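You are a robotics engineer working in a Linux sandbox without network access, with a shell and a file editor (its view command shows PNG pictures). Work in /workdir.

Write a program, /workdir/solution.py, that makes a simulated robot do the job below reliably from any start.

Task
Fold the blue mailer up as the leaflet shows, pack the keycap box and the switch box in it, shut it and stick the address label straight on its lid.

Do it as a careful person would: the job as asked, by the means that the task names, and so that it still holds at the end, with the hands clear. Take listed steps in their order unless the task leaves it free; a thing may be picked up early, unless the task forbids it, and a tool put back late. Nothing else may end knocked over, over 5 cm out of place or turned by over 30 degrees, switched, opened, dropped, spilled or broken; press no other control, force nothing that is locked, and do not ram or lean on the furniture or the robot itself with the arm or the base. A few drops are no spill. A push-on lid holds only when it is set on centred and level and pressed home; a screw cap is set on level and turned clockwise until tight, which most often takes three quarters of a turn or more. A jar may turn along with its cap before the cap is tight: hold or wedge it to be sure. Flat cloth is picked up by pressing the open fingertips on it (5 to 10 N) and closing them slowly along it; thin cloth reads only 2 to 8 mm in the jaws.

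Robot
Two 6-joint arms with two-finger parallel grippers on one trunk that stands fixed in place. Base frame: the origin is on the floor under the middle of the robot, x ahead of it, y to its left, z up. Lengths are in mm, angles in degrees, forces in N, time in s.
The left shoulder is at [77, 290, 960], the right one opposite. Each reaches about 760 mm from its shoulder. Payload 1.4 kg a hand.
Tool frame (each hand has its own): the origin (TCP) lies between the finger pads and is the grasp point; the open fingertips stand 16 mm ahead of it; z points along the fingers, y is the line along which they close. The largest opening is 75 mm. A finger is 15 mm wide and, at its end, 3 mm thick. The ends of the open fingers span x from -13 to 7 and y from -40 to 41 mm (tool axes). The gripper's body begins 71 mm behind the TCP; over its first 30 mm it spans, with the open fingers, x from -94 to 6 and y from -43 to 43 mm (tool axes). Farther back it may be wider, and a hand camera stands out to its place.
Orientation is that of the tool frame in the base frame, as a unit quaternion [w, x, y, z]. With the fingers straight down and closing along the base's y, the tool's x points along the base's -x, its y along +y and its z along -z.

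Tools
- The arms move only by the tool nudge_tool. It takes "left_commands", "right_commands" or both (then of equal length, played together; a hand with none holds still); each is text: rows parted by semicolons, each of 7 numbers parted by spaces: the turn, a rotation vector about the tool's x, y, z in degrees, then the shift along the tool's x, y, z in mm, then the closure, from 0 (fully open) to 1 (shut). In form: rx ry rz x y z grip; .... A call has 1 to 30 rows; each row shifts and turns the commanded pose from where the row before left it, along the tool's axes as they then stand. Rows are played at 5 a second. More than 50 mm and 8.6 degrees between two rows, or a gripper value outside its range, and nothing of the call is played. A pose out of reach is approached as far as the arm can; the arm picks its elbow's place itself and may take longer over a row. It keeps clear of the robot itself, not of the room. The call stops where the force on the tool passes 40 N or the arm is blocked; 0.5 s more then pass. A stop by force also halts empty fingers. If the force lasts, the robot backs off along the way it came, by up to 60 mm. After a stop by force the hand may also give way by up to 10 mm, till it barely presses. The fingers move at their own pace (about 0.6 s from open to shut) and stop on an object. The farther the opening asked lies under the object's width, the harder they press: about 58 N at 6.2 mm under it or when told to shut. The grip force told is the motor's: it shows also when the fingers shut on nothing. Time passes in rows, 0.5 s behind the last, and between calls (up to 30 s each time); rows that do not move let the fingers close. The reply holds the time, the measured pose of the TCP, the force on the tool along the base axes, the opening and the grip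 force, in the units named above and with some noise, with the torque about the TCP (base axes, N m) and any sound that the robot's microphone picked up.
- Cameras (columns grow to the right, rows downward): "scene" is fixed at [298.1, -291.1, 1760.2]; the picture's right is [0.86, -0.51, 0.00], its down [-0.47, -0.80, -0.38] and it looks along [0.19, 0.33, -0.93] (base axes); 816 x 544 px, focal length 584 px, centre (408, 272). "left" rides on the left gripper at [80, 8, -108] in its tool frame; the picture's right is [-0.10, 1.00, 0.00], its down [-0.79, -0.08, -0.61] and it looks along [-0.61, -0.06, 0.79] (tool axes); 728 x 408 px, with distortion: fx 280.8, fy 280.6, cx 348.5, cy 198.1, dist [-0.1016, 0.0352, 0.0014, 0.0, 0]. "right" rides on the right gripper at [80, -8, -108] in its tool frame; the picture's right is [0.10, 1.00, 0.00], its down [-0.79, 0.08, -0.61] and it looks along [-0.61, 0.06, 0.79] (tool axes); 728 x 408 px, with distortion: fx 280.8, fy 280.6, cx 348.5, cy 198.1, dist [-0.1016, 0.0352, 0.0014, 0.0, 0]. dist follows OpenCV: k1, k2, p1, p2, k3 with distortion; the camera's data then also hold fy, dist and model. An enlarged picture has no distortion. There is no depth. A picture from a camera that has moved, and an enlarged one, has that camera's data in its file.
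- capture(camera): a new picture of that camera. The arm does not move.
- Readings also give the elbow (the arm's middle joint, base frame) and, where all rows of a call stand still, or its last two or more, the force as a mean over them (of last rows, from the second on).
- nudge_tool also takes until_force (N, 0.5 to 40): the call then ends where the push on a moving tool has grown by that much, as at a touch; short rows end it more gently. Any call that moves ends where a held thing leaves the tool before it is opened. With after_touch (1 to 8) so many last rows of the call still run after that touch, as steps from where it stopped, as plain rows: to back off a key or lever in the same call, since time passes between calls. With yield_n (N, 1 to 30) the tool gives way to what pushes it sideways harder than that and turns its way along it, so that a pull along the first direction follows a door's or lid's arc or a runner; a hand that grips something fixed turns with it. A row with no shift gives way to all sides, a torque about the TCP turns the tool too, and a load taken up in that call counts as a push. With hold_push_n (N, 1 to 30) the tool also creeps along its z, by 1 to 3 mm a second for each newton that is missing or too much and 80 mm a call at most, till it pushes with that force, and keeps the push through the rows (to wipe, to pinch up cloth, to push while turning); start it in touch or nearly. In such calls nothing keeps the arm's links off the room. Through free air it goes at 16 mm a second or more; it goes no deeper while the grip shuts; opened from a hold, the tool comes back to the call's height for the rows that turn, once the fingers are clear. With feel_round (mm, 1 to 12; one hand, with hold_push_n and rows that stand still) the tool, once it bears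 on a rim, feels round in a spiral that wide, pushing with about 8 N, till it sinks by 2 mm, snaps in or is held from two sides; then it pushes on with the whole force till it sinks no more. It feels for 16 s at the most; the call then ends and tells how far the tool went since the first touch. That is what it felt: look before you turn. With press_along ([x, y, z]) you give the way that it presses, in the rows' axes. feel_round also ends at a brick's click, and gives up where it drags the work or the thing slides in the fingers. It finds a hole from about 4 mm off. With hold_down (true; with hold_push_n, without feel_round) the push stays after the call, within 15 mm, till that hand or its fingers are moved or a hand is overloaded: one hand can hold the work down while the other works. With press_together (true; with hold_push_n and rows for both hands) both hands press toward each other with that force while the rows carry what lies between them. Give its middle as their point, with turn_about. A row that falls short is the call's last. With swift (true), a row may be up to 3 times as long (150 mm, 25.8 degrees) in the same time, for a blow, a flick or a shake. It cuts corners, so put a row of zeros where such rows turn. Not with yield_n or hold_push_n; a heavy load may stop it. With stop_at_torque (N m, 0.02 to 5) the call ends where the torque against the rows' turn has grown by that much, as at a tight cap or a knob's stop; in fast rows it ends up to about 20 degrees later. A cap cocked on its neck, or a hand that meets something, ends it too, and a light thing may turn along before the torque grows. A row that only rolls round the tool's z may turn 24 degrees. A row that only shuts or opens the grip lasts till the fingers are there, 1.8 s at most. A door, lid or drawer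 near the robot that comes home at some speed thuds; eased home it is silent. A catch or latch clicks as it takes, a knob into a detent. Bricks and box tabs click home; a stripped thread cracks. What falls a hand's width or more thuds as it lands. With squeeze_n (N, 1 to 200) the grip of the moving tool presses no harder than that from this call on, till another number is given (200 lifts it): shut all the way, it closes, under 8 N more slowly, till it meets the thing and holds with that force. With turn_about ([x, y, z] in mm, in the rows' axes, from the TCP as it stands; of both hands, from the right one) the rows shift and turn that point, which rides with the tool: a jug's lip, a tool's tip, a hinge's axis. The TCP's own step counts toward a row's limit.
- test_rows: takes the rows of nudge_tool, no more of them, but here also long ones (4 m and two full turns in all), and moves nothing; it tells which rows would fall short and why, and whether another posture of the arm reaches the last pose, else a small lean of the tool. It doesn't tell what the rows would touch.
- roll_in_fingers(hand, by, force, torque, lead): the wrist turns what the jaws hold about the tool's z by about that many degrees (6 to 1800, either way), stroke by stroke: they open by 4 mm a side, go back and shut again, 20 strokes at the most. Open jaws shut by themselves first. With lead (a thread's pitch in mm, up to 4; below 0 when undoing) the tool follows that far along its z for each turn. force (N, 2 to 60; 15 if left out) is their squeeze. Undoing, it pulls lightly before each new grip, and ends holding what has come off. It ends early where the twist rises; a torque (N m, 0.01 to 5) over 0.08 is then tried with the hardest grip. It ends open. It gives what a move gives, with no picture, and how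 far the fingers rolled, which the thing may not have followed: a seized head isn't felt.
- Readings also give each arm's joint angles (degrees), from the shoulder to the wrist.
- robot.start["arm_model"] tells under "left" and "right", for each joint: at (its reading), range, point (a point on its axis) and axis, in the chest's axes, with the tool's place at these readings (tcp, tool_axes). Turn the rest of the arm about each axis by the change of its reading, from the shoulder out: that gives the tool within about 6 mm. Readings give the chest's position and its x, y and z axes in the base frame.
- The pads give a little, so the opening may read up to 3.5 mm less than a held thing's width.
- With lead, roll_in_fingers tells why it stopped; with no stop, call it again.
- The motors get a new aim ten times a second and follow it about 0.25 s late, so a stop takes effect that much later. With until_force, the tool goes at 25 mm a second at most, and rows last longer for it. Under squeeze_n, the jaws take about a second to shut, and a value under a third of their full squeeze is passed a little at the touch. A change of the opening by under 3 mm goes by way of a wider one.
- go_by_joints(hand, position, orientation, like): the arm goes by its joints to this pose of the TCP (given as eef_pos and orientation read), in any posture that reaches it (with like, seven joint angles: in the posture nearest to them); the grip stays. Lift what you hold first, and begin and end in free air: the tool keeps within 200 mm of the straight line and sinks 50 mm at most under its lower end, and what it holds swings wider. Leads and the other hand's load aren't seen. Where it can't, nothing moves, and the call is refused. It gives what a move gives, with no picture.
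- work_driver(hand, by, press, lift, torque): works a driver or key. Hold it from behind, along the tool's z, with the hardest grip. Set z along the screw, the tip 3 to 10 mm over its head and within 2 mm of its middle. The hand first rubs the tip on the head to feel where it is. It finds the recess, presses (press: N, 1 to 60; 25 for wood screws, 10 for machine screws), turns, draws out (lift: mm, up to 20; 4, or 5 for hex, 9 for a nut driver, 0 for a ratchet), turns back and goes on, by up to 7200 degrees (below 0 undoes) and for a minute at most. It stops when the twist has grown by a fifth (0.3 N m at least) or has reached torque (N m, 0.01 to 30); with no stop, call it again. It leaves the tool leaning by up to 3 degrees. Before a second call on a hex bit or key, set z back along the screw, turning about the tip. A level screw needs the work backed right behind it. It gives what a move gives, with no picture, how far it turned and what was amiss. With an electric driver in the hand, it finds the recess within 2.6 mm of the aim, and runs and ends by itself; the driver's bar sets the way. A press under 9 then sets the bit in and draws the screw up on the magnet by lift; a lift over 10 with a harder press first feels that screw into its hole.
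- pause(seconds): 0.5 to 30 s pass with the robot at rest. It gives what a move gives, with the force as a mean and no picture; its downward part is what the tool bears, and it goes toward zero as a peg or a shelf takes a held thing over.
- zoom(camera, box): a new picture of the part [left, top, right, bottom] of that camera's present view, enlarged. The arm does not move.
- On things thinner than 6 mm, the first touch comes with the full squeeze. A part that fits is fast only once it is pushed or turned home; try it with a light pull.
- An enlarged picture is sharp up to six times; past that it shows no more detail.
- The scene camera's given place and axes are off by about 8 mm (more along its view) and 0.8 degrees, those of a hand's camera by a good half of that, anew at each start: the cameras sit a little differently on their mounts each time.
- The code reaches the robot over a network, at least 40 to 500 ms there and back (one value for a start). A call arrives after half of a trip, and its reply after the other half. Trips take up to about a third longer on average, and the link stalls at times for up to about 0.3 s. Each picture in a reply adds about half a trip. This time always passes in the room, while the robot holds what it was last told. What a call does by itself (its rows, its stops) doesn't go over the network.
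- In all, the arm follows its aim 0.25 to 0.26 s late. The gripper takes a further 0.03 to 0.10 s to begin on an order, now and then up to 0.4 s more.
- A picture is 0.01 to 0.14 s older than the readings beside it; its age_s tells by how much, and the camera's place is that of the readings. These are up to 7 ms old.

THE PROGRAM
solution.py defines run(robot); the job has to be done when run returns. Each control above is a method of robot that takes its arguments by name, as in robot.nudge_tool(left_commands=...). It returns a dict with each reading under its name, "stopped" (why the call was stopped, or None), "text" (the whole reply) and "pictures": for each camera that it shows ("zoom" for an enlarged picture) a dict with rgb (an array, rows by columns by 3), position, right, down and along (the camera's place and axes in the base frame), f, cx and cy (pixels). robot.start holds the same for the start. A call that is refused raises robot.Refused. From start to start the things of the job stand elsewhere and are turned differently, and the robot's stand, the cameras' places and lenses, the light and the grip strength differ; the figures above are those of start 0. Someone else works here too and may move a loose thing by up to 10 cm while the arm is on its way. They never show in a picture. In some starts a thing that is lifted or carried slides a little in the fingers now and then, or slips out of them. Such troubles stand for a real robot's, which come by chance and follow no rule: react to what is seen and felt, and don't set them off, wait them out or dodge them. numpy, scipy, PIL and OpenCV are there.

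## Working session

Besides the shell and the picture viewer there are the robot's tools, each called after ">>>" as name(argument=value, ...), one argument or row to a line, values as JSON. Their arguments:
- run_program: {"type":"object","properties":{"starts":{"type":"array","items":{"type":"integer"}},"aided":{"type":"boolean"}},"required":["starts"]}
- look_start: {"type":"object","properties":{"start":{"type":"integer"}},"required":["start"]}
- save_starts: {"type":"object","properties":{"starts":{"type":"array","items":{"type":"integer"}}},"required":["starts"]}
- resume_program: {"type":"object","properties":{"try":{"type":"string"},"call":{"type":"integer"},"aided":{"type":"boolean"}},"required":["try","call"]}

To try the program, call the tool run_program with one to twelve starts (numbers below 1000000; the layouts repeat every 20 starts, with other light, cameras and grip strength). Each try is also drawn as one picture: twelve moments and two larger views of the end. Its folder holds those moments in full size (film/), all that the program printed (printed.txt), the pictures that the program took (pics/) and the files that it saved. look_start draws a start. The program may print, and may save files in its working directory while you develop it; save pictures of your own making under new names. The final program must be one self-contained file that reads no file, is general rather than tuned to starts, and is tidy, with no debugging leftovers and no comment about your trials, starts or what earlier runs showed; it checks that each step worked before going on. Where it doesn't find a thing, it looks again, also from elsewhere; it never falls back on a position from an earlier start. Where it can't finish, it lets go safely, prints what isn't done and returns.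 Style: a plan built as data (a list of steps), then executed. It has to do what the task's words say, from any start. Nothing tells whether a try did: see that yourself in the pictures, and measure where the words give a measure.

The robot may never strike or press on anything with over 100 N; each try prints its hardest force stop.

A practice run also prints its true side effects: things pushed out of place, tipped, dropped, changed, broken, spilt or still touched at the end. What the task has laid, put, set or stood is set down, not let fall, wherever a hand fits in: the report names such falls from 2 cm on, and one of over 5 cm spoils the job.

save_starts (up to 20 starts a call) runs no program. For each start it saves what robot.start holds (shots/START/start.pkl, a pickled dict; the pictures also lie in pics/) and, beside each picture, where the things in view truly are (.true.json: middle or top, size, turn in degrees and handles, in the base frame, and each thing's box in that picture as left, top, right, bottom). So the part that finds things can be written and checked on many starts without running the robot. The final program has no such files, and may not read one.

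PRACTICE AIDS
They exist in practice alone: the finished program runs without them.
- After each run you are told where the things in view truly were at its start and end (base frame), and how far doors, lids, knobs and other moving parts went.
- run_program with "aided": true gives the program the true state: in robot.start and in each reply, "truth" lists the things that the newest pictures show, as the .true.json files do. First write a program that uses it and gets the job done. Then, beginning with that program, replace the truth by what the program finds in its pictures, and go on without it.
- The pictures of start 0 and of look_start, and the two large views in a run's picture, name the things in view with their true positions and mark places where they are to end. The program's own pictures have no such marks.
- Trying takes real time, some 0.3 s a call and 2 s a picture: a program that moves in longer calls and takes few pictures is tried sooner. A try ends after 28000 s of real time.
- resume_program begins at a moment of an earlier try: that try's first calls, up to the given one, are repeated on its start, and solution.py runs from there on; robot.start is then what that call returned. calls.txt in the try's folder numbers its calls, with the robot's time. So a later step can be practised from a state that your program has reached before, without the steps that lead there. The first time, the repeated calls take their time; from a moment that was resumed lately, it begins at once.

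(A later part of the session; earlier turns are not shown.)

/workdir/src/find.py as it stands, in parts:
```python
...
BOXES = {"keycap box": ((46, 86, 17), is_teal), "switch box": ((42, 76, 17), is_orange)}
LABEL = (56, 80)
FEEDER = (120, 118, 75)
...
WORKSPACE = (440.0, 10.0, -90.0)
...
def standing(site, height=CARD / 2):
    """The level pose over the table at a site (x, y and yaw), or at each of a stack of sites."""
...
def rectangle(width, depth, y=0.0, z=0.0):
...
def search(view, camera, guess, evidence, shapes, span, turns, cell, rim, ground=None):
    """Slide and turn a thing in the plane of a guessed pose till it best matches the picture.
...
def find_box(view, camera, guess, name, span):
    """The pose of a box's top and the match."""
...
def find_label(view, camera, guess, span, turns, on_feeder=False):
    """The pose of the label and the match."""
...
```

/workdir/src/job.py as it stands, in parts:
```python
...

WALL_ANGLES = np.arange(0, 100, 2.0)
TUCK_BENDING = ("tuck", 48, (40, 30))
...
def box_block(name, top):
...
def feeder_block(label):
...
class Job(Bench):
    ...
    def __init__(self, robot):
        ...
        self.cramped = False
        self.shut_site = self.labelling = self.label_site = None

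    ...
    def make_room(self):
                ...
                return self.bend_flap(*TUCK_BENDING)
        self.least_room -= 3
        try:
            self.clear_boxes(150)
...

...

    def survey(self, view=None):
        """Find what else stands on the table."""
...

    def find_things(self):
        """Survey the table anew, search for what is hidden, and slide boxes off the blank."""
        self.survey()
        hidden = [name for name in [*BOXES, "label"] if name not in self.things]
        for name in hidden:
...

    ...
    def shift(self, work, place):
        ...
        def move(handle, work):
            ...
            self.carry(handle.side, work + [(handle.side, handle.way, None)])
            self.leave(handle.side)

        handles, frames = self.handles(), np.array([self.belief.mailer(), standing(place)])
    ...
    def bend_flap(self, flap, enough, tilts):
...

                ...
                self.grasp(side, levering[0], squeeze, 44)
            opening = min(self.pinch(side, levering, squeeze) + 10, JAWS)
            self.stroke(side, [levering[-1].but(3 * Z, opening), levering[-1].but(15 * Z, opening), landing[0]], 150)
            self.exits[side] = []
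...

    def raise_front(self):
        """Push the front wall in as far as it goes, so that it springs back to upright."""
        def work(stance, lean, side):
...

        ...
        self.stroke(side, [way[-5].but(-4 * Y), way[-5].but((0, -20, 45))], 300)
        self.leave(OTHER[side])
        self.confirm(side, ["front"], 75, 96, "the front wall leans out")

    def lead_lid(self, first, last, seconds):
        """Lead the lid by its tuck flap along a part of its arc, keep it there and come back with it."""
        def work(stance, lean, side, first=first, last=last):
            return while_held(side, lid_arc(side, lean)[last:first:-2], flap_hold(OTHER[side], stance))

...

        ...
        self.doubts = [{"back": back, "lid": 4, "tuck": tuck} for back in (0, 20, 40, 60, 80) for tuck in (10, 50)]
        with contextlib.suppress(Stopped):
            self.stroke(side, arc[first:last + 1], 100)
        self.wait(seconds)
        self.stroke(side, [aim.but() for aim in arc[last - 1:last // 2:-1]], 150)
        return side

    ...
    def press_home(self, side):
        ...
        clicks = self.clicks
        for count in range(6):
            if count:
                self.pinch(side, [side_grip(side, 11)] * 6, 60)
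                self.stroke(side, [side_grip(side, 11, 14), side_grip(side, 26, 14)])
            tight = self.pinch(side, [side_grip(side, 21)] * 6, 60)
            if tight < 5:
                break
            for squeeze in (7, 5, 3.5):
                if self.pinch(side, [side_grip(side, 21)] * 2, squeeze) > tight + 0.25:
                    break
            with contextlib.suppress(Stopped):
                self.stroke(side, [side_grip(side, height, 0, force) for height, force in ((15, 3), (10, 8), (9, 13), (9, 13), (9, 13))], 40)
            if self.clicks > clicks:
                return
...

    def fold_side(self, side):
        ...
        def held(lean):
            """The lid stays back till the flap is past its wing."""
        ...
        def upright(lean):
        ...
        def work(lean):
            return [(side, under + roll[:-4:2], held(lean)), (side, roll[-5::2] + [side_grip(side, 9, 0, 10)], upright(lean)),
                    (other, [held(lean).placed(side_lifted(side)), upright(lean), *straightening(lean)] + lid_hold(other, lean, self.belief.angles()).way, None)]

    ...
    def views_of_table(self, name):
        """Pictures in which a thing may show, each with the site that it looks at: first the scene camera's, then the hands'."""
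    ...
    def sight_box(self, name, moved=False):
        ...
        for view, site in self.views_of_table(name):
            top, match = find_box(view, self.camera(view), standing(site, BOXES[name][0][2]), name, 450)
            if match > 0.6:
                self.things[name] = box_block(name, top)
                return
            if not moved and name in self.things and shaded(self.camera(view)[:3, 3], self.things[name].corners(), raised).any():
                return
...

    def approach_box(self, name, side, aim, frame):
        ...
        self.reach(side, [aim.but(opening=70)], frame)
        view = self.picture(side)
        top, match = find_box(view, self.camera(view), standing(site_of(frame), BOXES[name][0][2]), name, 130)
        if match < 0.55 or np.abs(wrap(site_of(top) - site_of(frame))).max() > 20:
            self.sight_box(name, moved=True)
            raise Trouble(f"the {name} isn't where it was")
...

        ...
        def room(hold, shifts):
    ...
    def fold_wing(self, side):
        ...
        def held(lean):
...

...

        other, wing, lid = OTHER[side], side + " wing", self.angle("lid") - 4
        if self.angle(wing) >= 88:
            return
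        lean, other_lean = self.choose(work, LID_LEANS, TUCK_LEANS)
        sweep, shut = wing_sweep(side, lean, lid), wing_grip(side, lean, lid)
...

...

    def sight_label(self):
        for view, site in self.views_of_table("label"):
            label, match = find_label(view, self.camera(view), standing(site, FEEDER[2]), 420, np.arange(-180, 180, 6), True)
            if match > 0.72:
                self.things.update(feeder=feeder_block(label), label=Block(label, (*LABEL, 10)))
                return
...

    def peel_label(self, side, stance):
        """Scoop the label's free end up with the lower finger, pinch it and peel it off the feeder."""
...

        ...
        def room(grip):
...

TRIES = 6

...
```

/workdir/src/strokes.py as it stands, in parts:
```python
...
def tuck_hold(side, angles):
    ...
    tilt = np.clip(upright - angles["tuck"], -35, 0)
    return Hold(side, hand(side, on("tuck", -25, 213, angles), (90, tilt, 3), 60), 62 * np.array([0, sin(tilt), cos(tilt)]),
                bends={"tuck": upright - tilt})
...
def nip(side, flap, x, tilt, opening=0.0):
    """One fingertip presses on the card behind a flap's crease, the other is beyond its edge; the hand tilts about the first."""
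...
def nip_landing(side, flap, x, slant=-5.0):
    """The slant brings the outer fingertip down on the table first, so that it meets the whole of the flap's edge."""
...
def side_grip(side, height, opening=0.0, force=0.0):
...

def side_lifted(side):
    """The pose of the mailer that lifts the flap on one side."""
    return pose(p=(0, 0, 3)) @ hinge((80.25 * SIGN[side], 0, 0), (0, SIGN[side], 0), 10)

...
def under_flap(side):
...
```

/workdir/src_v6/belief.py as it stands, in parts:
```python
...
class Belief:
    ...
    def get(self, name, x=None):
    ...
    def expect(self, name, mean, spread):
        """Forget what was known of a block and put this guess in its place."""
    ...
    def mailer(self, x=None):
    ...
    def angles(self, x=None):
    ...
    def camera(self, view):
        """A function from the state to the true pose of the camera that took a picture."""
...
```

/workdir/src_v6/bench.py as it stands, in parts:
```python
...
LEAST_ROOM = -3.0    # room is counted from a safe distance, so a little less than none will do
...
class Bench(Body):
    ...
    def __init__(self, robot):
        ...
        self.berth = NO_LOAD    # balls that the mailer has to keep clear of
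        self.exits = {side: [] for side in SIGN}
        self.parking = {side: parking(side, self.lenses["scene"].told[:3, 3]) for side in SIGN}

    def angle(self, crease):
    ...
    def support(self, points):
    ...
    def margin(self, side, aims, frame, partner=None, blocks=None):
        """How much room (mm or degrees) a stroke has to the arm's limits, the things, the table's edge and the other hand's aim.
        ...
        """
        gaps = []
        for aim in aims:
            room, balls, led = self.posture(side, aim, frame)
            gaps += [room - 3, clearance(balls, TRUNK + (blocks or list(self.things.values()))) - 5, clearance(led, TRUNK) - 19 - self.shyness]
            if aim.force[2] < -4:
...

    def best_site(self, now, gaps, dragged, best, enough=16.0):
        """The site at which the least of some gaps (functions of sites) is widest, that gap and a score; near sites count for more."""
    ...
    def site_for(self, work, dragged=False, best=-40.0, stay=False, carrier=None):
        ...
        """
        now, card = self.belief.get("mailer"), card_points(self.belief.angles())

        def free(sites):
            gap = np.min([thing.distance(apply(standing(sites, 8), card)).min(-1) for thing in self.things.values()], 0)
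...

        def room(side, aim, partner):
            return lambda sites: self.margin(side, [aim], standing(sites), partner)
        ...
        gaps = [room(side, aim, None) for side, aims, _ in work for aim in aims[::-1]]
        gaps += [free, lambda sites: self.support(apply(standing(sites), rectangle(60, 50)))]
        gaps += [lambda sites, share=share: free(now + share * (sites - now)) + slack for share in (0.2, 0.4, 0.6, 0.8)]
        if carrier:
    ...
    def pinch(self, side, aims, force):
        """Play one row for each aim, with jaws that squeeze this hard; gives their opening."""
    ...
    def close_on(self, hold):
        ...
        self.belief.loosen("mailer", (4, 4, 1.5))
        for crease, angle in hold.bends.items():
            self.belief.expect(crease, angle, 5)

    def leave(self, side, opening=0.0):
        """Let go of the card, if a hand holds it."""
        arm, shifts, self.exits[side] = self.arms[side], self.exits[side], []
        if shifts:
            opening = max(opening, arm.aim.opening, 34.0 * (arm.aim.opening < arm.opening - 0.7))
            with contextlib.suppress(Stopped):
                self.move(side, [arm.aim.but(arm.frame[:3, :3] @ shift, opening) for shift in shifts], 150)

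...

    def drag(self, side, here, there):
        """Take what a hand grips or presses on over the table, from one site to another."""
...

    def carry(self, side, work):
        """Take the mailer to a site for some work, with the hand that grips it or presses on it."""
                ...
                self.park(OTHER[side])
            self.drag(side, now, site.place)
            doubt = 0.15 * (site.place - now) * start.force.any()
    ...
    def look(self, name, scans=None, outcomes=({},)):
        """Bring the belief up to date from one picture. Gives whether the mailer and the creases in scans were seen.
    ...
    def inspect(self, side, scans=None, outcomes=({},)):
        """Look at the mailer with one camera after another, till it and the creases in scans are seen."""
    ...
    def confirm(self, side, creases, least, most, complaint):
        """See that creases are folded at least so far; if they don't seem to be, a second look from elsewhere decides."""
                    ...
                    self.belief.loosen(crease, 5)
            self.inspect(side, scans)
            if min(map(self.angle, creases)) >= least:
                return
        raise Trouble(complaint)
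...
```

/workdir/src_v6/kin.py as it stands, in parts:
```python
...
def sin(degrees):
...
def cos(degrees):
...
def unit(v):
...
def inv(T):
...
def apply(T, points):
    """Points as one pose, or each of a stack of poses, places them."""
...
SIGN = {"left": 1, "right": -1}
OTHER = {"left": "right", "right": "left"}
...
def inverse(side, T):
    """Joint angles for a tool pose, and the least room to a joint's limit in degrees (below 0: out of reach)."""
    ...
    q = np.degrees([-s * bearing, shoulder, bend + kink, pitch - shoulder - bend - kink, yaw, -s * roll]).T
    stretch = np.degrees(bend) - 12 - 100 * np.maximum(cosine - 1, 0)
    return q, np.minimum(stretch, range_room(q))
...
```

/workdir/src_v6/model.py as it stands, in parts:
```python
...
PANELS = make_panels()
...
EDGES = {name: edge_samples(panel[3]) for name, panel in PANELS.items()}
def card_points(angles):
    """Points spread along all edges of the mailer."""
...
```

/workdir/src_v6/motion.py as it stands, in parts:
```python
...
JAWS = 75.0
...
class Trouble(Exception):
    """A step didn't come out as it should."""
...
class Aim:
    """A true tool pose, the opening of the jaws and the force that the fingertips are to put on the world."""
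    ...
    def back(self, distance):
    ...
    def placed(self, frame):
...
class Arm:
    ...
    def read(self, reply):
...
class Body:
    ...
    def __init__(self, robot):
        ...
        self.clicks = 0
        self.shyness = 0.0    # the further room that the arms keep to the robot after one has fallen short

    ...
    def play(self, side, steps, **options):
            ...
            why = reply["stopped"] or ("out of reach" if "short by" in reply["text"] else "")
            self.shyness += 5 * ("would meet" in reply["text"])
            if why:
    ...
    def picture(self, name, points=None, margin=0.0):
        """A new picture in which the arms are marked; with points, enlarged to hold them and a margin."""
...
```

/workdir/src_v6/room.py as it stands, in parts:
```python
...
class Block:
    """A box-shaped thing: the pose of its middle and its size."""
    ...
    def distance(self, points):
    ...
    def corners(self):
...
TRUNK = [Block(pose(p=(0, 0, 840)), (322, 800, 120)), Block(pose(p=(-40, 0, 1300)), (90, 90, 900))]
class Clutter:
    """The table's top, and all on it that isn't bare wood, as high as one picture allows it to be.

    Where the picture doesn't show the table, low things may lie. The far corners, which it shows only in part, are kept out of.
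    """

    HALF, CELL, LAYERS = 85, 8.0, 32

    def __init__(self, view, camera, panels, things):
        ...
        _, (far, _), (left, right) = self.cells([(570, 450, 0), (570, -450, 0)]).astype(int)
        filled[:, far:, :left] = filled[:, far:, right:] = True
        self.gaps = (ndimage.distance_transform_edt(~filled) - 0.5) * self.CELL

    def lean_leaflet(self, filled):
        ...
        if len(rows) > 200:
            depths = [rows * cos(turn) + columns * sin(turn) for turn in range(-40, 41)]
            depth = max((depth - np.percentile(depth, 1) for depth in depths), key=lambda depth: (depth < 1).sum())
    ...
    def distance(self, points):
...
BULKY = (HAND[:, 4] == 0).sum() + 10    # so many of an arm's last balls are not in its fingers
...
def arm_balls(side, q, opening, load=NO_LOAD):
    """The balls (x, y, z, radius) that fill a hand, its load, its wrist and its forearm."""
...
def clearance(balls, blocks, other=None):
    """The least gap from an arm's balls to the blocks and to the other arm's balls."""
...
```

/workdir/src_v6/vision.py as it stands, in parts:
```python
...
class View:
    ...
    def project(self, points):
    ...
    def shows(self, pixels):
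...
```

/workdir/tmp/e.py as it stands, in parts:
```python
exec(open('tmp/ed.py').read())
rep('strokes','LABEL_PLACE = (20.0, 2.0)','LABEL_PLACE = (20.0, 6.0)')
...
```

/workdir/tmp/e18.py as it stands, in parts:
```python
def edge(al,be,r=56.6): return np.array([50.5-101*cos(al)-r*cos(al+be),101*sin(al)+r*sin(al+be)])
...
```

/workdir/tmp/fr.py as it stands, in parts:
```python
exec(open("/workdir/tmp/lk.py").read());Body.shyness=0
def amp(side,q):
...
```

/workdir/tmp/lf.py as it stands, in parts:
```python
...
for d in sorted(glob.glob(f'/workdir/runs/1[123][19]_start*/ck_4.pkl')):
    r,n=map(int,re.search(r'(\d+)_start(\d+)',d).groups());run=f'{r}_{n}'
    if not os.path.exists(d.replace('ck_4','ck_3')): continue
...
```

```bash
cd /workdir && cat > tmp/ov.py <<'E'
exec(open("/workdir/tmp/fr.py").read())
ims=[]
def ov(run,step,side,aims,site,k):
    b=ck(run,step);E=looks(run);v,B=get(E[[n for n in E if n>=k and E[n]['view'][2]['name']=='scene'][0]]);im=cv2.resize(np.ascontiguousarray(v.rgb[...,::-1].clip(0,255)).astype(np.uint8),None,fx=3,fy=3)
    cam=B.camera(v)()
    for a in aims:
        balls=arm_balls(side,inverse(side,standing(site)@a.T)[0],a.opening)
        g=np.min([t.distance(balls[:,:3]) for t in b.things.values()],0)-balls[:,3]
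        for i in np.argsort(g)[:3]: print(run,i-len(g),balls[i],round(g[i]))
        for (x,y,z,r),gg in zip(balls[-BULKY:],g[-BULKY:]):
            c=apply(inv(cam),(x,y,z));p=v.project(c)*3;f=v.project(apply(inv(cam),(x,y,740)))*3
            cv2.circle(im,tuple(int(u) for u in p),int(3*r*v.focal[0]/c[2]),(0,0,255) if gg<12 else (0,255,0),1)
            if gg<12: cv2.line(im,tuple(int(u) for u in p),tuple(int(u) for u in f),(0,0,255),1)
    p=p.astype(int);ims.append(im[max(p[1]-400,0):max(p[1]-400,0)+840,max(p[0]-700,0):max(p[0]-700,0)+1400])
ov('131_41',11,'left',under_flap('left')[2:3],(396,132,-83),33)
ov('131_72',6,'right',[nip('right','tuck',25,-5,75)],(339,25,-129),33)
montage(ims,780,2)
E
python3 tmp/ov.py; B=131 W=170 TO=7 ./show 6 72 | head -40
```

```text
131_41 -37 [403.4 419.8 809.5  14. ] 4
131_41 -36 [395.7 432.3 819.9  14. ] 10
131_41 -38 [398.  413.3 844.4  14. ] 11
131_72 -77 [ 529.3 -165.1  755.1    2.5] 49
131_72 -85 [ 528.  -164.7  746.2    2. ] 49
131_72 -69 [ 531.  -165.5  764.     3.3] 49
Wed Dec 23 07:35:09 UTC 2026
=== runs/131_start72
## 6 stand the tuck flap up call 88 t 158.6 cpu 10
   chose (40,25,'right')
  90 l 117-16 427,75,-106 err -13,-8,-0 LFE=0/-11 RFE=0/-11
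     left pinch 93 aim -42,-53,30 is -42,-53,30 lag [ 0.3 -0.2  0.  -0.1  0.2  0.2] w 2.5 F -1,-0,-1
   site 320,25,-129 9
  96 s 191-0 328,27,-128 err -14,-4,-0 LFE=0/-11 RFE=0/-11
  99 r 118-3 329,27,-128 err -13,-4,-0 LFE=0/-11
     right pinch 102 aim 25,220,-1 is 28,224,-5 lag [ 0.2  3.8  1.8 -0.9 -2.1  0.6] w 58.2 F -2,-4,10
     right pinch 103 aim 25,212,21 is 32,200,-3 lag [ 0.4  3.2  1.9  1.4 -4.2  1.5] w 0.1 F 2,2,9
  105 r 81-7 339,25,-129 err -6,-2,-1 tuck=6/0 LFE=0/-11
     right pinch 108 aim 25,220,-1 is 25,223,-6 lag [ 0.1  3.4  2.6 -0.9 -2.   0.5] w 52.7 F 6,-0,9
     right pinch 109 aim 25,212,21 is 33,201,-4 lag [ 0.4  2.6  1.9  1.9 -4.8  1.9] w 0.0 F 3,1,8
  111 r UNSEEN 32-85 339,25,-129 err -9,2,-1 tuck=6/0 LFE=0/-11
  113 s 235-0 336,19,-129 err -12,-4,-1 tuck=-1/0
   ! 115 ['stopped in row 7 (right hand): the force on the tool passed its limit at 40 N (the readings are from after the stop); the commanded pose is now the measured on
TROUBLE 6 Stopped('the right arm was stopped (stopped in row 7 (right hand): the force on the tool passed its limit at 40 N (the readings are from after the stop); the co
   RESET 119 right [-0.9 -0.5  1.2 -0.9  0.1  0.2]
  123 s 265-0 336,19,-129 err -12,-4,-1 LFE=0/-11
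   chose (40,25,'right')
   RESET 124 left [ 0.4  0.4  0.4 -0.5 -0.6 -0.4]
  127 l 130-28 336,19,-129 err -12,-4,-1 LFE=0/-11 RFE=0/-11
     left pinch 130 aim -42,-53,30 is -42,-53,29 lag [ 0.2  0.5  0.4 -0.5 -0.5  0.5] w 2.4 F 2,0,3
   site 336,19,-129 9
  133 r UNSEEN 43-67 336,19,-129 err -12,-5,-1 front=86/86 LFE=0/-11
  134 r 98-0 333,19,-129 err -15,-5,-1 front=80/86 LFE=0/-11
     right pinch 137 aim 25,220,-1 is 24,226,-4 lag [ 0.5  3.9  2.  -0.5 -2.1  0.8] w 55.8 F -3,-3,9
     right pinch 138 aim 25,220,-1 is 23,227,-4 lag [ 0.5  3.7  2.4 -0.5 -2.2  0.6] w 53.9 F 6,1,11
     right pinch 139 aim 25,212,21 is 30,203,-2 lag [ 0.6  2.8  2.   2.2 -4.7  2.1] w 0.1 F 2,-1,9
  141 r 85-2 340,21,-130 err -8,-3,-1 front=81/86 tuck=10/0 LFE=0/-11
     right pinch 144 aim 25,220,-1 is 24,225,-5 lag [ 0.2  3.7  2.1 -0.6 -2.4  0.5] w 58.7 F 11,4,11
     right pinch 145 aim 25,220,-1 is 25,224,-5 lag [ 0.2  4.1  1.4 -0.1 -2.3  0.6] w 55.1 F 6,2,12
     right pinch 146 aim 25,212,21 is 30,200,-3 lag [ 0.3  3.1  1.8  1.9 -4.3  1.7] w 0.1 F 4,1,8
  148 r UNSEEN 36-51 340,21,-130 err -11,2,-1 front=81/85 tuck=10/1 LFE=0/-11
  150 s 242-0 338,14,-130 err -13,-5,-1 front=85 tuck=0/1
     right pinch 153 aim 25,220,-1 is 27,221,-5 lag [ 0.2  3.6  2.1 -1.1 -1.2  0.5] w 60.1 F 4,1,8
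     right pinch 154 aim 25,212,21 is 31,198,-3 lag [ 0.3  3.2  1.8  1.7 -3.9  1.5] w 0.0 F 3,1,8
  156 r 110-1 341,10,-130 err -12,-5,-1 
     right pinch 159 aim 25,220,-1 is 26,226,-6 lag [ 0.2  3.8  1.8 -0.3 -2.8  0.6] w 60.2 F -2,-1,11
```

View /workdir/tmp/a.png

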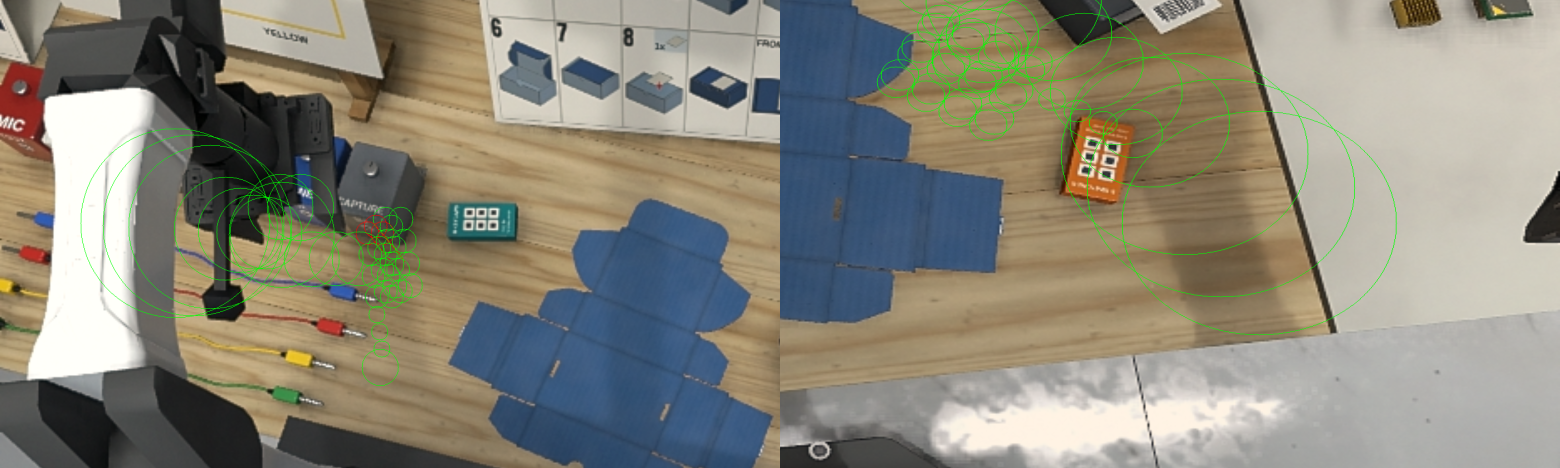

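```bash
cd /workdir && grep TROUBLE runs/131_start72/log.txt | cut -c190-; grep TROUBLE runs/131_start48/log.txt | head -2 | cut -c150-; sed -n 110,116p runs/131_start72/calls.txt; B=131 W=150 TO=7 ./show 6 72 | tail -n +41 | head -30; python3 - <<'E'
exec(open("/workdir/tmp/fr.py").read())
b=ck('131_72',6);show('72',b,'right',nip_landing('right','tuck',25)[::3]+[nip('right','tuck',25,t) for t in(-5,40)],(336,19,-129))
E
B=131 W=260 ./sum | grep -A8 "start57\|start59" | cut -c1-220
```

```text
 the measured one)') ['bend_flap:self.stroke(side, landing, 100)', 'stroke:self.move(side, [aim.placed(self.arms[si', 'move:self.play(side, self.steps(side, aims, s']
 the measured one)') ['bend_flap:self.stroke(side, landing, 100)', 'stroke:self.move(side, [aim.placed(self.arms[si', 'move:self.play(side, self.steps(side, aims, s']

w the measured one)') ['bend_flap:opening = min(self.pinch(side, levering,', 'pinch2:w=pinch(b,side,*a)', 'pinch:self.play(side, [(aim, self.belief.joint']
w the measured one)') ['bend_flap:opening = min(self.pinch(side, levering,', 'pinch2:w=pinch(b,side,*a)', 'pinch:self.play(side, [(aim, self.belief.joint']
110 211.8 s nudge_tool
111 212.1 s capture
112 215.9 s nudge_tool
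113 216.2 s zoom
114 218.0 s nudge_tool
115 220.1 s nudge_tool
116 221.0 s nudge_tool
     right pinch 160 aim 25,220,-1 is 26,226,-6 lag [ 0.4  4.   1.3 -0.  -2.5  0.6] w 49.2 F -7,-4,10
     right pinch 161 aim 25,212,21 is 29,214,11 lag [ 1.   3.7  2.4  2.4 -7.4  2.8] w 47.0 F 6,2,12
  163 r 65-4 344,14,-130 err -10,-5,1 tuck=8/18
     right pinch 166 aim 25,220,-1 is 27,225,-7 lag [ 0.2  3.4  2.3 -0.9 -2.8  0.5] w 53.4 F -1,-3,9
     right pinch 167 aim 25,220,-1 is 27,225,-7 lag [ 0.3  3.3  2.4 -1.  -2.4  0.4] w 46.6 F -4,-3,10
     right pinch 168 aim 25,212,21 is 30,214,11 lag [ 1.2  3.5  2.9  1.5 -6.9  2.5] w 41.8 F 5,0,11
  170 r UNSEEN 46-59 344,14,-130 err -10,-4,1 tuck=8/31
  171 s 242-0 342,13,-131 err -12,-5,-0 tuck=34/31
   ! 173 ['stopped in row 7 (right hand): the force on the tool passed its limit at 40 N (the readings are from after the stop); the commanded pose is
TROUBLE 6 Stopped('the right arm was stopped (stopped in row 7 (right hand): the force on the tool passed its limit at 40 N (the readings are from aft
   RESET 177 right [-0.1 -0.7  1.2 -1.7  0.2  0.7]
  181 s 272-0 342,13,-131 err -12,-5,-0 tuck=28 LFE=0/-11
   chose (40,25,'right')
   RESET 182 left [ 0.1  0.4  0.   0.2 -0.4 -0.8]
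  185 l 119-21 342,13,-131 err -12,-5,-0 LFE=0/-11 RFE=0/-11
     left pinch 190 aim -42,-53,30 is -42,-52,30 lag [ 0.3 -0.8 -0.3 -0.2  0.   0.1] w 2.5 F -0,-1,-1
   site 320,10,-124 11
  192 s 204-0 322,12,-123 err -12,-4,-0 LFE=0/-11 RFE=0/-11
  195 r UNSEEN 9-97 322,12,-123 err -12,-4,-0 LFE=0/-11
  196 r 79-1 320,10,-123 err -14,-6,-0 LFE=0/-11
     right pinch 199 aim 25,212,21 is 27,210,11 lag [ 0.6  3.1  2.6  3.  -6.7  2.5] w 39.3 F 5,2,10
  201 r UNSEEN 57-18 320,10,-123 err -10,-9,-0 tuck=29/37 LFE=0/-11
  203 s 262-0 318,15,-124 err -12,-4,-1 tuck=16/37
     right pinch 206 aim 25,212,21 is 33,198,-1 lag [ 0.4  2.6  2.1  1.3 -3.9  1.6] w 2.9 F 3,3,9
  208 r UNSEEN 50-46 318,15,-124 err -15,-4,-2 tuck=16/65
  209 s 256-4 321,15,-123 err -12,-4,-1 tuck=62/65
## 7 lift the lid call 209 t 399.0 cpu 37
72 [ 21.8  64.3  44.3  68.5  84.6 -32.9] amp 20 20 room 19 {'keyc': 292, 'swit': 55, 'feed': 59, 'labe': 86, 'clut': 202, 'trun': 190, 'tabl': 51}
72 [ 21.8  68.   49.7  59.3  84.6 -32.8] amp 17 16 room 24 {'keyc': 278, 'swit': 42, 'feed': 47, 'labe': 80, 'clut': 185, 'trun': 182, 'tabl': -4}
72 [ 22.5  66.9  51.9  58.3  84.6 -32.2] amp 16 15 room 26 {'keyc': 278, 'swit': 54, 'feed': 67, 'labe': 97, 'clut': 202, 'trun': 184, 'tabl': 0}
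72 [ 38.3  52.6  85.2  25.6 127.6 -20. ] amp 9 9 room 50 {'keyc': 261, 'swit': 58, 'feed': 120, 'labe': 152, 'clut': 251, 'trun': 172, 'tabl': 21}
131_start57: ## 22 DONE call 505 t 1070.9 cpu 98
      TROUBLE 13 Trouble("the keycap box isn't where it was") ['pack:self.pick_box(name, side, frame, lean)', 'pick_box:self.approach_box(name, side, aim.but(45', 'approach_box:raise Trouble(f"the {name} isn\'t where i']
131_start59: ## 22 DONE call 515 t 1081.7 cpu 109
      TROUBLE 10 Trouble('an ear sprang back') ['fold_ears:self.confirm(other, [f"{side} {wall} ear', 'confirm:raise Trouble(complaint)']
131_start65: ## 22 DONE call 496 t 891.0 cpu 87
131_start72: ## 22 DONE call 528 t 993.5 cpu 87
      ! 115 ['stopped in row 7 (right hand): the force on the tool passed its limit at 40 N (the readings are from after the stop); the commanded pose is now the measured one']
      TROUBLE 6 Stopped('the right arm was stopped (stopped in row 7 (right hand): the force on the tool passed its limit at 40 N (the readings are from after the stop); the commanded pose is now the measured one)') ['be
      ! 173 ['stopped in row 7 (right hand): the force on the tool passed its limit at 40 N (the readings are from after the stop); the commanded pose is now the measured one']
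      TROUBLE 6 Stopped('the right arm was stopped (stopped in row 7 (right hand): the force on the tool passed its limit at 40 N (the readings are from after the stop); the commanded pose is now the measured one)') ['be
      TROUBLE 19 Trouble("the mailer didn't come along") ['take_label:self.bring(label_work(*self.labelling))', 'bring:self.shift(work, site.place)', 'shift:return move(handle, work)']
```

```bash
cd /workdir && python3 - <<'E'
exec(open('tmp/ed.py').read())
rep('kin','stretch = np.degrees(bend) - 12 - 100 * np.maximum(cosine - 1, 0)','stretch = 0.6 * (np.degrees(bend) - 10) - 100 * np.maximum(cosine - 1, 0)')
rep('room','for turn in range(-40, 41)]','for turn in range(-23, 24)]')
rep('room','''        filled[:, far:, :left] = filled[:, far:, right:] = True
''','''        filled[:, far:, :left] = filled[:, far:, right:] = True
        filled[self.NEAR_LAYERS:, :far] = False
''')
rep('room','HALF, CELL, LAYERS = 85, 8.0, 32','HALF, CELL, LAYERS, NEAR_LAYERS = 85, 8.0, 32, 13')
rep('room','''The far corners, which it shows only in part, are kept out of.
''','''The far corners, which it shows only in part, are kept out of.
    Tall things, the leaflets, stand only at the back.
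''')
rep('motion','''self.shyness += 5 * ("would meet" in reply["text"])''','''self.shyness += 5 * ("would meet" in reply["text"] or "force" in why)''')
rep('motion','the further room that the arms keep to the robot after one has fallen short','the further room that the arms keep after one has met something')
rep('bench','''clearance(balls, TRUNK + (blocks or list(self.things.values()))) - 5, clearance(led, TRUNK) - 19 - self.shyness]''','''clearance(balls, blocks) - 5 - self.shyness, clearance(led, TRUNK) - 19 - self.shyness]''')
rep('bench','''        gaps = []
        for aim in aims:
            room, balls''','''        gaps, blocks = [], TRUNK + (blocks or list(self.things.values()))
        for aim in aims:
            room, balls''')
rep('bench','''        self.exits = {side: [] for side in SIGN}
''','''        self.exits = {side: [] for side in SIGN}
        self.springs = {}    # for a hand, the angles to which creases spring back when it lets go
''')
rep('bench','''        for crease, angle in hold.bends.items():
''','''        self.springs[side] = {crease: max(self.angle(crease), 0.62 * angle) for crease, angle in hold.bends.items()}
        for crease, angle in hold.bends.items():
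''')
rep('bench','''self.exits[side], []
        if shifts:
''','''self.exits[side], []
        for crease, angle in self.springs.pop(side, {}).items():
            self.belief.expect(crease, angle, 5)
        if shifts:
''')
sub('bench','''        now, card = self.belief.get("mailer"), card_points(self.belief.angles())

        def free''','''        def room(side, aim, partner)''','''        now, free = self.belief.get("mailer"), self.freedom

''')
rep('bench','''        gaps += [free, lambda sites: self.support(apply(standing(sites), rectangle(60, 50)))]
        gaps += [lambda sites, share''','''        gaps += [free] + [lambda sites, share''')
rep('bench','''    def best_site(self''','''    def freedom(self, sites):
        """How much room the mailer has at some sites, to the things and the table's edge."""
        card = apply(standing(sites, 8), card_points(self.belief.angles()))
        gap = np.min([block.distance(card).min(-1) for block in [TRUNK[0], *self.things.values()]], 0)
        return np.min([gap, 4 * gap, self.support(apply(standing(sites), rectangle(60, 50)))], 0)

    def stopover(self, side, here, there):
        """The site by way of which a hand best takes the mailer from one site to another."""
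        detours = np.mgrid[-90:91:30, -90:91:30, -1:2].reshape(3, -1).T * (1, 1, (there - here)[2] / 2)
        middles, aim = (here + there) / 2 + detours, self.arms[side].aim.placed(inv(standing(here)))
        gaps = np.array([np.minimum(self.freedom(sites), self.margin(side, [aim], standing(sites)) + 6).clip(max=14)
                         for sites in [*np.linspace(here, middles, 7)[1:], *np.linspace(middles, there, 7)[1:-1]]])
        return middles[(gaps.min(0) + gaps.mean(0) - np.linalg.norm(detours, axis=1) / 30).argmax()]

    def best_site(self''')
sub('bench','    def drag(self','    def carry(self','''    def drag(self, side, *sites):
        """Take what a hand grips or presses on over the table, from site to site."""
        arm, aims = self.arms[side], []
        for here, there in zip(sites, sites[1:]):
            moves = standing(np.linspace(here, there, 3)) @ inv(standing(sites[0]))
            pull = 0.55 * arm.aim.force[2] * unit(((moves[0] - moves[-1]) @ arm.aim.T)[:3, 3])
            aims += [Aim(D @ arm.aim.T, arm.aim.opening, arm.aim.force + pull) for D in moves]
        self.move(side, aims + [arm.aim.placed(moves[-1])], 90)
        arm.frame = moves[-1] @ arm.frame

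''')
rep('bench','self.drag(side, now, site.place)','self.drag(side, now, self.stopover(side, now, site.place), site.place)')
rep('bench','''            self.inspect(side, scans)
            if min''','''            self.inspect(side, scans)
            self.doubts = [{}]
            if min''')
rep('job','''            self.leave(handle.side)
''','''            self.leave(handle.side, handle.aim.opening)
''')
rep('strokes','62 * np.array([0, sin(tilt), cos(tilt)]),','62 * np.array([0, sin(tilt + 8), cos(tilt + 8)]),')
rep('strokes','''def side_lifted(side):''','''def side_lifted(side, angle=10.0):''')
rep('strokes','(0, SIGN[side], 0), 10)','(0, SIGN[side], 0), angle)')
rep('job','held(lean).placed(side_lifted(side))','held(lean).placed(side_lifted(side, 13))')
rep('job','TRIES = 6','TRIES = 10')
E
grep -n "def unit" -A3 src/kin.py; sed -n '/^class View/,/^def /p' src/vision.py; cat > tmp/fs.py <<'E'
exec(open("/workdir/tmp/lk.py").read())
for d in sorted(glob.glob(f'/workdir/runs/1[123][19]_start*/log.txt')):
    log=open(d).read()
    if '## 6' not in log or '## 5' not in log: continue
    r,n=map(int,re.search(r'(\d+)_start(\d+)',d).groups());run=f'{r}_{n}'
    part=log[log.index('## 5'):log.index('## 6')];c=int(re.search(r'## 6.*call (\d+)',log).group(1))
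    E=looks(run);t=[e['truth']['blue mailer front wall']['now'] for k,e in E.items() if k>=c and 'blue mailer front wall' in e['truth']]
    print(re.findall(r'chose (.*)',part)[-1:],t[:1],re.findall(r'front=\S+',part)[-1:],run)
E
python3 tmp/fs.py | sort
```

```text
23:def unit(v):
24-    v = np.asarray(v, float)
25-    return v / np.linalg.norm(v)
26-
class View:
    """A picture with its lens; points are given in the camera's own frame."""

    def __init__(self, name, picture, q=None, gain=1.0):
        self.name, self.q = name, q
        self.rgb = (np.asarray(picture["rgb"]) * gain).astype(np.float32)
        self.told = pose(Rotation.from_matrix(np.c_[picture["right"], picture["down"], picture["along"]]).as_matrix(),
                         picture["position"])
        self.focal = np.array([picture["f"], picture.get("fy", picture["f"])])
        self.centre = np.array([picture["cx"], picture["cy"]]) - 0.5
        self.dist = np.asarray(picture.get("dist", np.zeros(5)), float)
        self.size = np.array(self.rgb.shape[1::-1])
        self.open = np.ones(self.rgb.shape[:2], np.uint8)

    def project(self, points):
        points = np.asarray(points, float)
        xy = np.clip(points[..., :2] / np.maximum(points[..., 2:], 1.0), -3, 3)
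        x, y = xy[..., 0], xy[..., 1]
        k1, k2, p1, p2, k3 = self.dist
        r2 = np.minimum(x * x + y * y, 3.5)
        radial = 1 + r2 * (k1 + r2 * (k2 + r2 * k3))
        bent = np.stack([x * radial + 2 * p1 * x * y + p2 * (r2 + 2 * x * x),
                         y * radial + 2 * p2 * x * y + p1 * (r2 + 2 * y * y)], -1)
        return bent * self.focal + self.centre

    def sample(self, pixels, image=None):
        pixels = pixels.astype(np.float32)
        return cv2.remap(self.rgb if image is None else image, pixels[..., 0], pixels[..., 1], cv2.INTER_LINEAR)

    def shows(self, pixels):
        return self.sample(pixels, self.open) > 0

    def cover(self, middles, radii):
        """Mark what lies behind these balls as hidden."""
        ahead = middles[:, 2] > radii + 20
        for pixel, radius in zip(self.project(middles[ahead]), radii[ahead] * self.focal[0] / middles[ahead, 2]):
            cv2.circle(self.open, (int(pixel[0]), int(pixel[1])), int(radius) + 1, 0, -1)


def chroma(rgb):
["((0,36,-5),28,'left')"] [84.9] ['front=83/85'] 131_51
["((0,36,-5),28,'left')"] [87.0] ['front=88/87'] 131_48
["((0,36,-5),28,'right')"] [83.5] ['front=83/84'] 131_57
["((0,36,-5),28,'right')"] [83.8] ['front=78/84'] 119_37
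["((0,36,-5),28,'right')"] [84.8] ['front=84/85'] 119_33
["((0,36,-5),28,'right')"] [86.2] ['front=86/86'] 111_16
["((0,36,-5),28,'right')"] [86.5] ['front=86/86'] 129_44
["((15,48,5),16,'left')"] [83.1] ['front=82/83'] 119_38
["((15,48,5),16,'left')"] [84.0] ['front=82/84'] 129_29
["((15,48,5),16,'left')"] [84.3] ['front=83/84'] 119_32
["((15,48,5),16,'left')"] [84.6] ['front=82/85'] 131_49
["((15,48,5),16,'left')"] [84.9] ['front=80/85'] 129_35
["((15,48,5),16,'left')"] [84.9] ['front=81/85'] 119_26
["((15,48,5),16,'left')"] [85.2] ['front=79/85'] 131_80
["((15,48,5),16,'left')"] [85.4] ['front=82/85'] 129_39
["((15,48,5),16,'left')"] [85.8] ['front=79/86'] 119_23
["((15,48,5),16,'left')"] [85.8] ['front=82/86'] 131_39
["((15,48,5),16,'left')"] [85.9] ['front=83/86'] 131_72
["((15,48,5),16,'left')"] [86.2] ['front=83/86'] 131_59
["((15,48,5),16,'left')"] [86.3] ['front=83/86'] 129_58
["((15,48,5),16,'left')"] [86.5] ['front=83/86'] 119_24
["((15,48,5),16,'left')"] [86.8] ['front=82/87'] 129_21
["((15,48,5),16,'right')"] [82.2] ['front=84/82'] 129_27
["((15,48,5),16,'right')"] [82.4] ['front=80/82'] 129_34
["((15,48,5),16,'right')"] [83.5] ['front=82/84'] 119_25
["((15,48,5),16,'right')"] [84.0] ['front=83/84'] 119_31
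["((15,48,5),16,'right')"] [84.1] ['front=84/84'] 119_36
["((15,48,5),16,'right')"] [84.3] ['front=82/84'] 119_30
["((15,48,5),16,'right')"] [84.4] ['front=80/84'] 129_43
["((15,48,5),16,'right')"] [84.6] ['front=79/85'] 131_65
["((15,48,5),16,'right')"] [85.1] ['front=82/85'] 129_56
["((15,48,5),28,'right')"] [81.5] ['front=83/82'] 131_41
```

```bash
cd /workdir && python3 - <<'E'
exec(open('tmp/ed.py').read())
rep('vision','''    def cover(self, middles''','''    def fill_in(self, other):
        """Take what is hidden from another picture of the same fixed camera."""
        gaps = other.open > self.open
        self.rgb[gaps], self.open[gaps] = other.rgb[gaps], 1

    def cover(self, middles''')
rep('job','''        self.shut_site = self.labelling''','''        self.first_view = self.picture("scene")
        self.shut_site = self.labelling''')
sub('job','    def survey(self','    def find_things','''    def spot(self, view, names):
        """Note where those of the boxes and the label are that a picture of the whole table shows."""
        for name in names:
            if name in BOXES:
                top, match = find_box(view, self.camera(view), standing(WORKSPACE, BOXES[name][0][2]), name, 450)
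                if match > 0.6:
                    self.things[name] = box_block(name, top)
            elif name == "label":
                self.see_label(view, WORKSPACE)

    def survey(self, view=None):
        """Find what else stands on the table."""
        view = view or self.picture("scene")
        view.fill_in(self.first_view)
        self.spot(view, [*BOXES, "label"])
        panels = [apply(self.belief.mailer(), EDGES[name][0]) for name in PANELS]
        things = [thing.corners() for name, thing in self.things.items() if name != "clutter"]
        self.things["clutter"] = Clutter(view, self.camera(view), panels, things)

''')
sub('job','    def spot(self','    def survey','''    def spot(self, name, view, site=WORKSPACE):
        """Note where a box or the label is, if a picture shows it round a site; gives whether it does."""
        if name in BOXES:
            top, match = find_box(view, self.camera(view), standing(site, BOXES[name][0][2]), name, 450)
            found = {name: box_block(name, top)} if match > 0.6 else {}
        else:
            label, match = find_label(view, self.camera(view), standing(site, FEEDER[2]), 420, np.arange(-180, 180, 6), True)
            found = {"feeder": feeder_block(label), name: Block(label, (*LABEL, 10))} if match > 0.72 else {}
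        self.things.update(found)
        return bool(found)

''')
rep('job','''        self.spot(view, [*BOXES, "label"])
''','''        for name in LOOSE:
            self.spot(name, view)
''')
rep('job','for name in [*BOXES, "label"] if name not in','for name in LOOSE if name not in')
rep('job','WALL_ANGLES =','LOOSE = [*BOXES, "label"]\nWALL_ANGLES =')
rep('job','''            top, match = find_box(view, self.camera(view), standing(site, BOXES[name][0][2]), name, 450)
            if match > 0.6:
                self.things[name] = box_block(name, top)
                return
''','''            if self.spot(name, view, site):
                return
''')
sub('job','    def sight_label','    def peel_label','''    def sight_label(self):
        if not any(self.spot("label", view, site) for view, site in self.views_of_table("label")):
            raise Trouble("the label isn't in sight")

''')
rep('job','''        self.doubts = [{}]
        if self.cramped:''','''        self.doubts, view = [{}], self.picture("scene")
        for name in self.things.keys() & LOOSE:
            self.spot(name, view)
        if self.cramped:''')
rep('job','        self.least_room -= 3\n','        self.least_room = max(self.least_room - 3, 4 * LEAST_ROOM - self.shyness)\n')
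rep('job','''            opening = min(self.pinch(side, levering, squeeze) + 10, JAWS)
''','''            with contextlib.suppress(Stopped):
                self.pinch(side, levering, squeeze)
            opening = min(self.arms[side].opening + 10, JAWS)
''')
rep('job','''    def raise_front(self):
        """Push the front wall in as far as it goes, so that it springs back to upright."""''','''    def push_front(self):
        """Push the front wall in as far as it goes, so that it springs back to upright. Gives the hand that pushed."""''')
rep('job','''        self.leave(OTHER[side])
        self.confirm(side, ["front"], 75, 96, "the front wall leans out")
''','''        self.leave(OTHER[side])
        return side

    def raise_front(self):
        camera = self.push_front() if self.angle("front") < 73 else "left"
        self.confirm(camera, ["front"], 73, 96, "the front wall leans out")
''')
rep('job','''        if self.angle(wing) >= 88:
            return
''','''        if self.angle(wing) >= 88:
            return self.confirm(other, [wing], 84, 120, "the wing sprang back")
''')
sub('job','''        for count in range(6):
            if count:
                self.pinch(side, [side_grip''','''            if self.clicks > clicks''','''        for count in range(6):
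            with contextlib.suppress(Stopped):
                if count:
                    self.pinch(side, [side_grip(side, 11)] * 6, 60)
                    self.stroke(side, [side_grip(side, 11, 14), side_grip(side, 26, 14)])
                tight = self.pinch(side, [side_grip(side, 21)] * 6, 60)
                if tight < 5:
                    break
                for squeeze in (7, 5, 3.5):
                    if self.pinch(side, [side_grip(side, 21)] * 2, squeeze) > tight + 0.25:
                        break
                self.stroke(side, [side_grip(side, height, 0, force) for height, force in ((15, 3), (10, 8), (9, 13), (9, 13), (9, 13))], 40)
''')
rep('job','''            view = self.picture(side)
            above = apply''','''            view = self.picture(side)
            if not self.look(side) and self.belief.fit.wrong:
                return False
            above = apply''')
E
sed -n '/    def lid_is_down/,/^    def sight_label/p' src/job.py; python3 tmp/lk.py 131_49:556,563,580,587,589,590,591
```

```text
    def lid_is_down(self, side):
        """Whether a look along the lid from low at one side shows no card above the walls."""
        aims = [hand(side, (70, -40, 85), (azimuth, 0, lean), JAWS) for lean in (40, 28) for azimuth in (90, 70)]
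        aim = max(aims, key=lambda aim: min(self.margin(side, [aim], self.belief.mailer()), 8))
        with contextlib.suppress(Trouble):
            self.reach(side, [aim])
            view = self.picture(side)
            if not self.look(side) and self.belief.fit.wrong:
                return False
            above = apply(self.belief.mailer(), mirrored(side, np.mgrid[-66:-55:5, -44:-33:5, 70:71].reshape(3, -1).T))
            pixels = view.project(apply(inv(self.camera(view)), above))[None]
            return (view.shows(pixels) & ~is_blue(view.sample(pixels))).mean() > 0.6
        return False

    def shut(self):
        """Tuck the lid in, keep it pressed, and see that it stays down by itself."""
        if self.angle("lid") < 62:
            side = self.tuck_in()
        else:
            side = max(SIGN, key=lambda side: self.margin(side, squaring_hold(side).way, self.belief.mailer()))
            self.take_hold(squaring_hold(side))
        self.doubts = LID_OUTCOMES
        self.stroke(side, front_squaring(side))
        self.wait(5)
        self.leave(side, 60)
        self.belief.loosen("mailer", (8, 8, 3))
        self.inspect(side, outcomes=LID_OUTCOMES)
        if self.angle("lid") < 62 or not (self.lid_is_down(side) or self.lid_is_down(OTHER[side])):
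            raise Trouble("the lid isn't shut")
        for crease, angle in (("lid", 91), ("tuck", 88), ("left wing", 95), ("right wing", 95)):
            self.belief.lock(crease, angle)
        self.shut_site = self.belief.get("mailer").copy()

    def sight_label(self):
```

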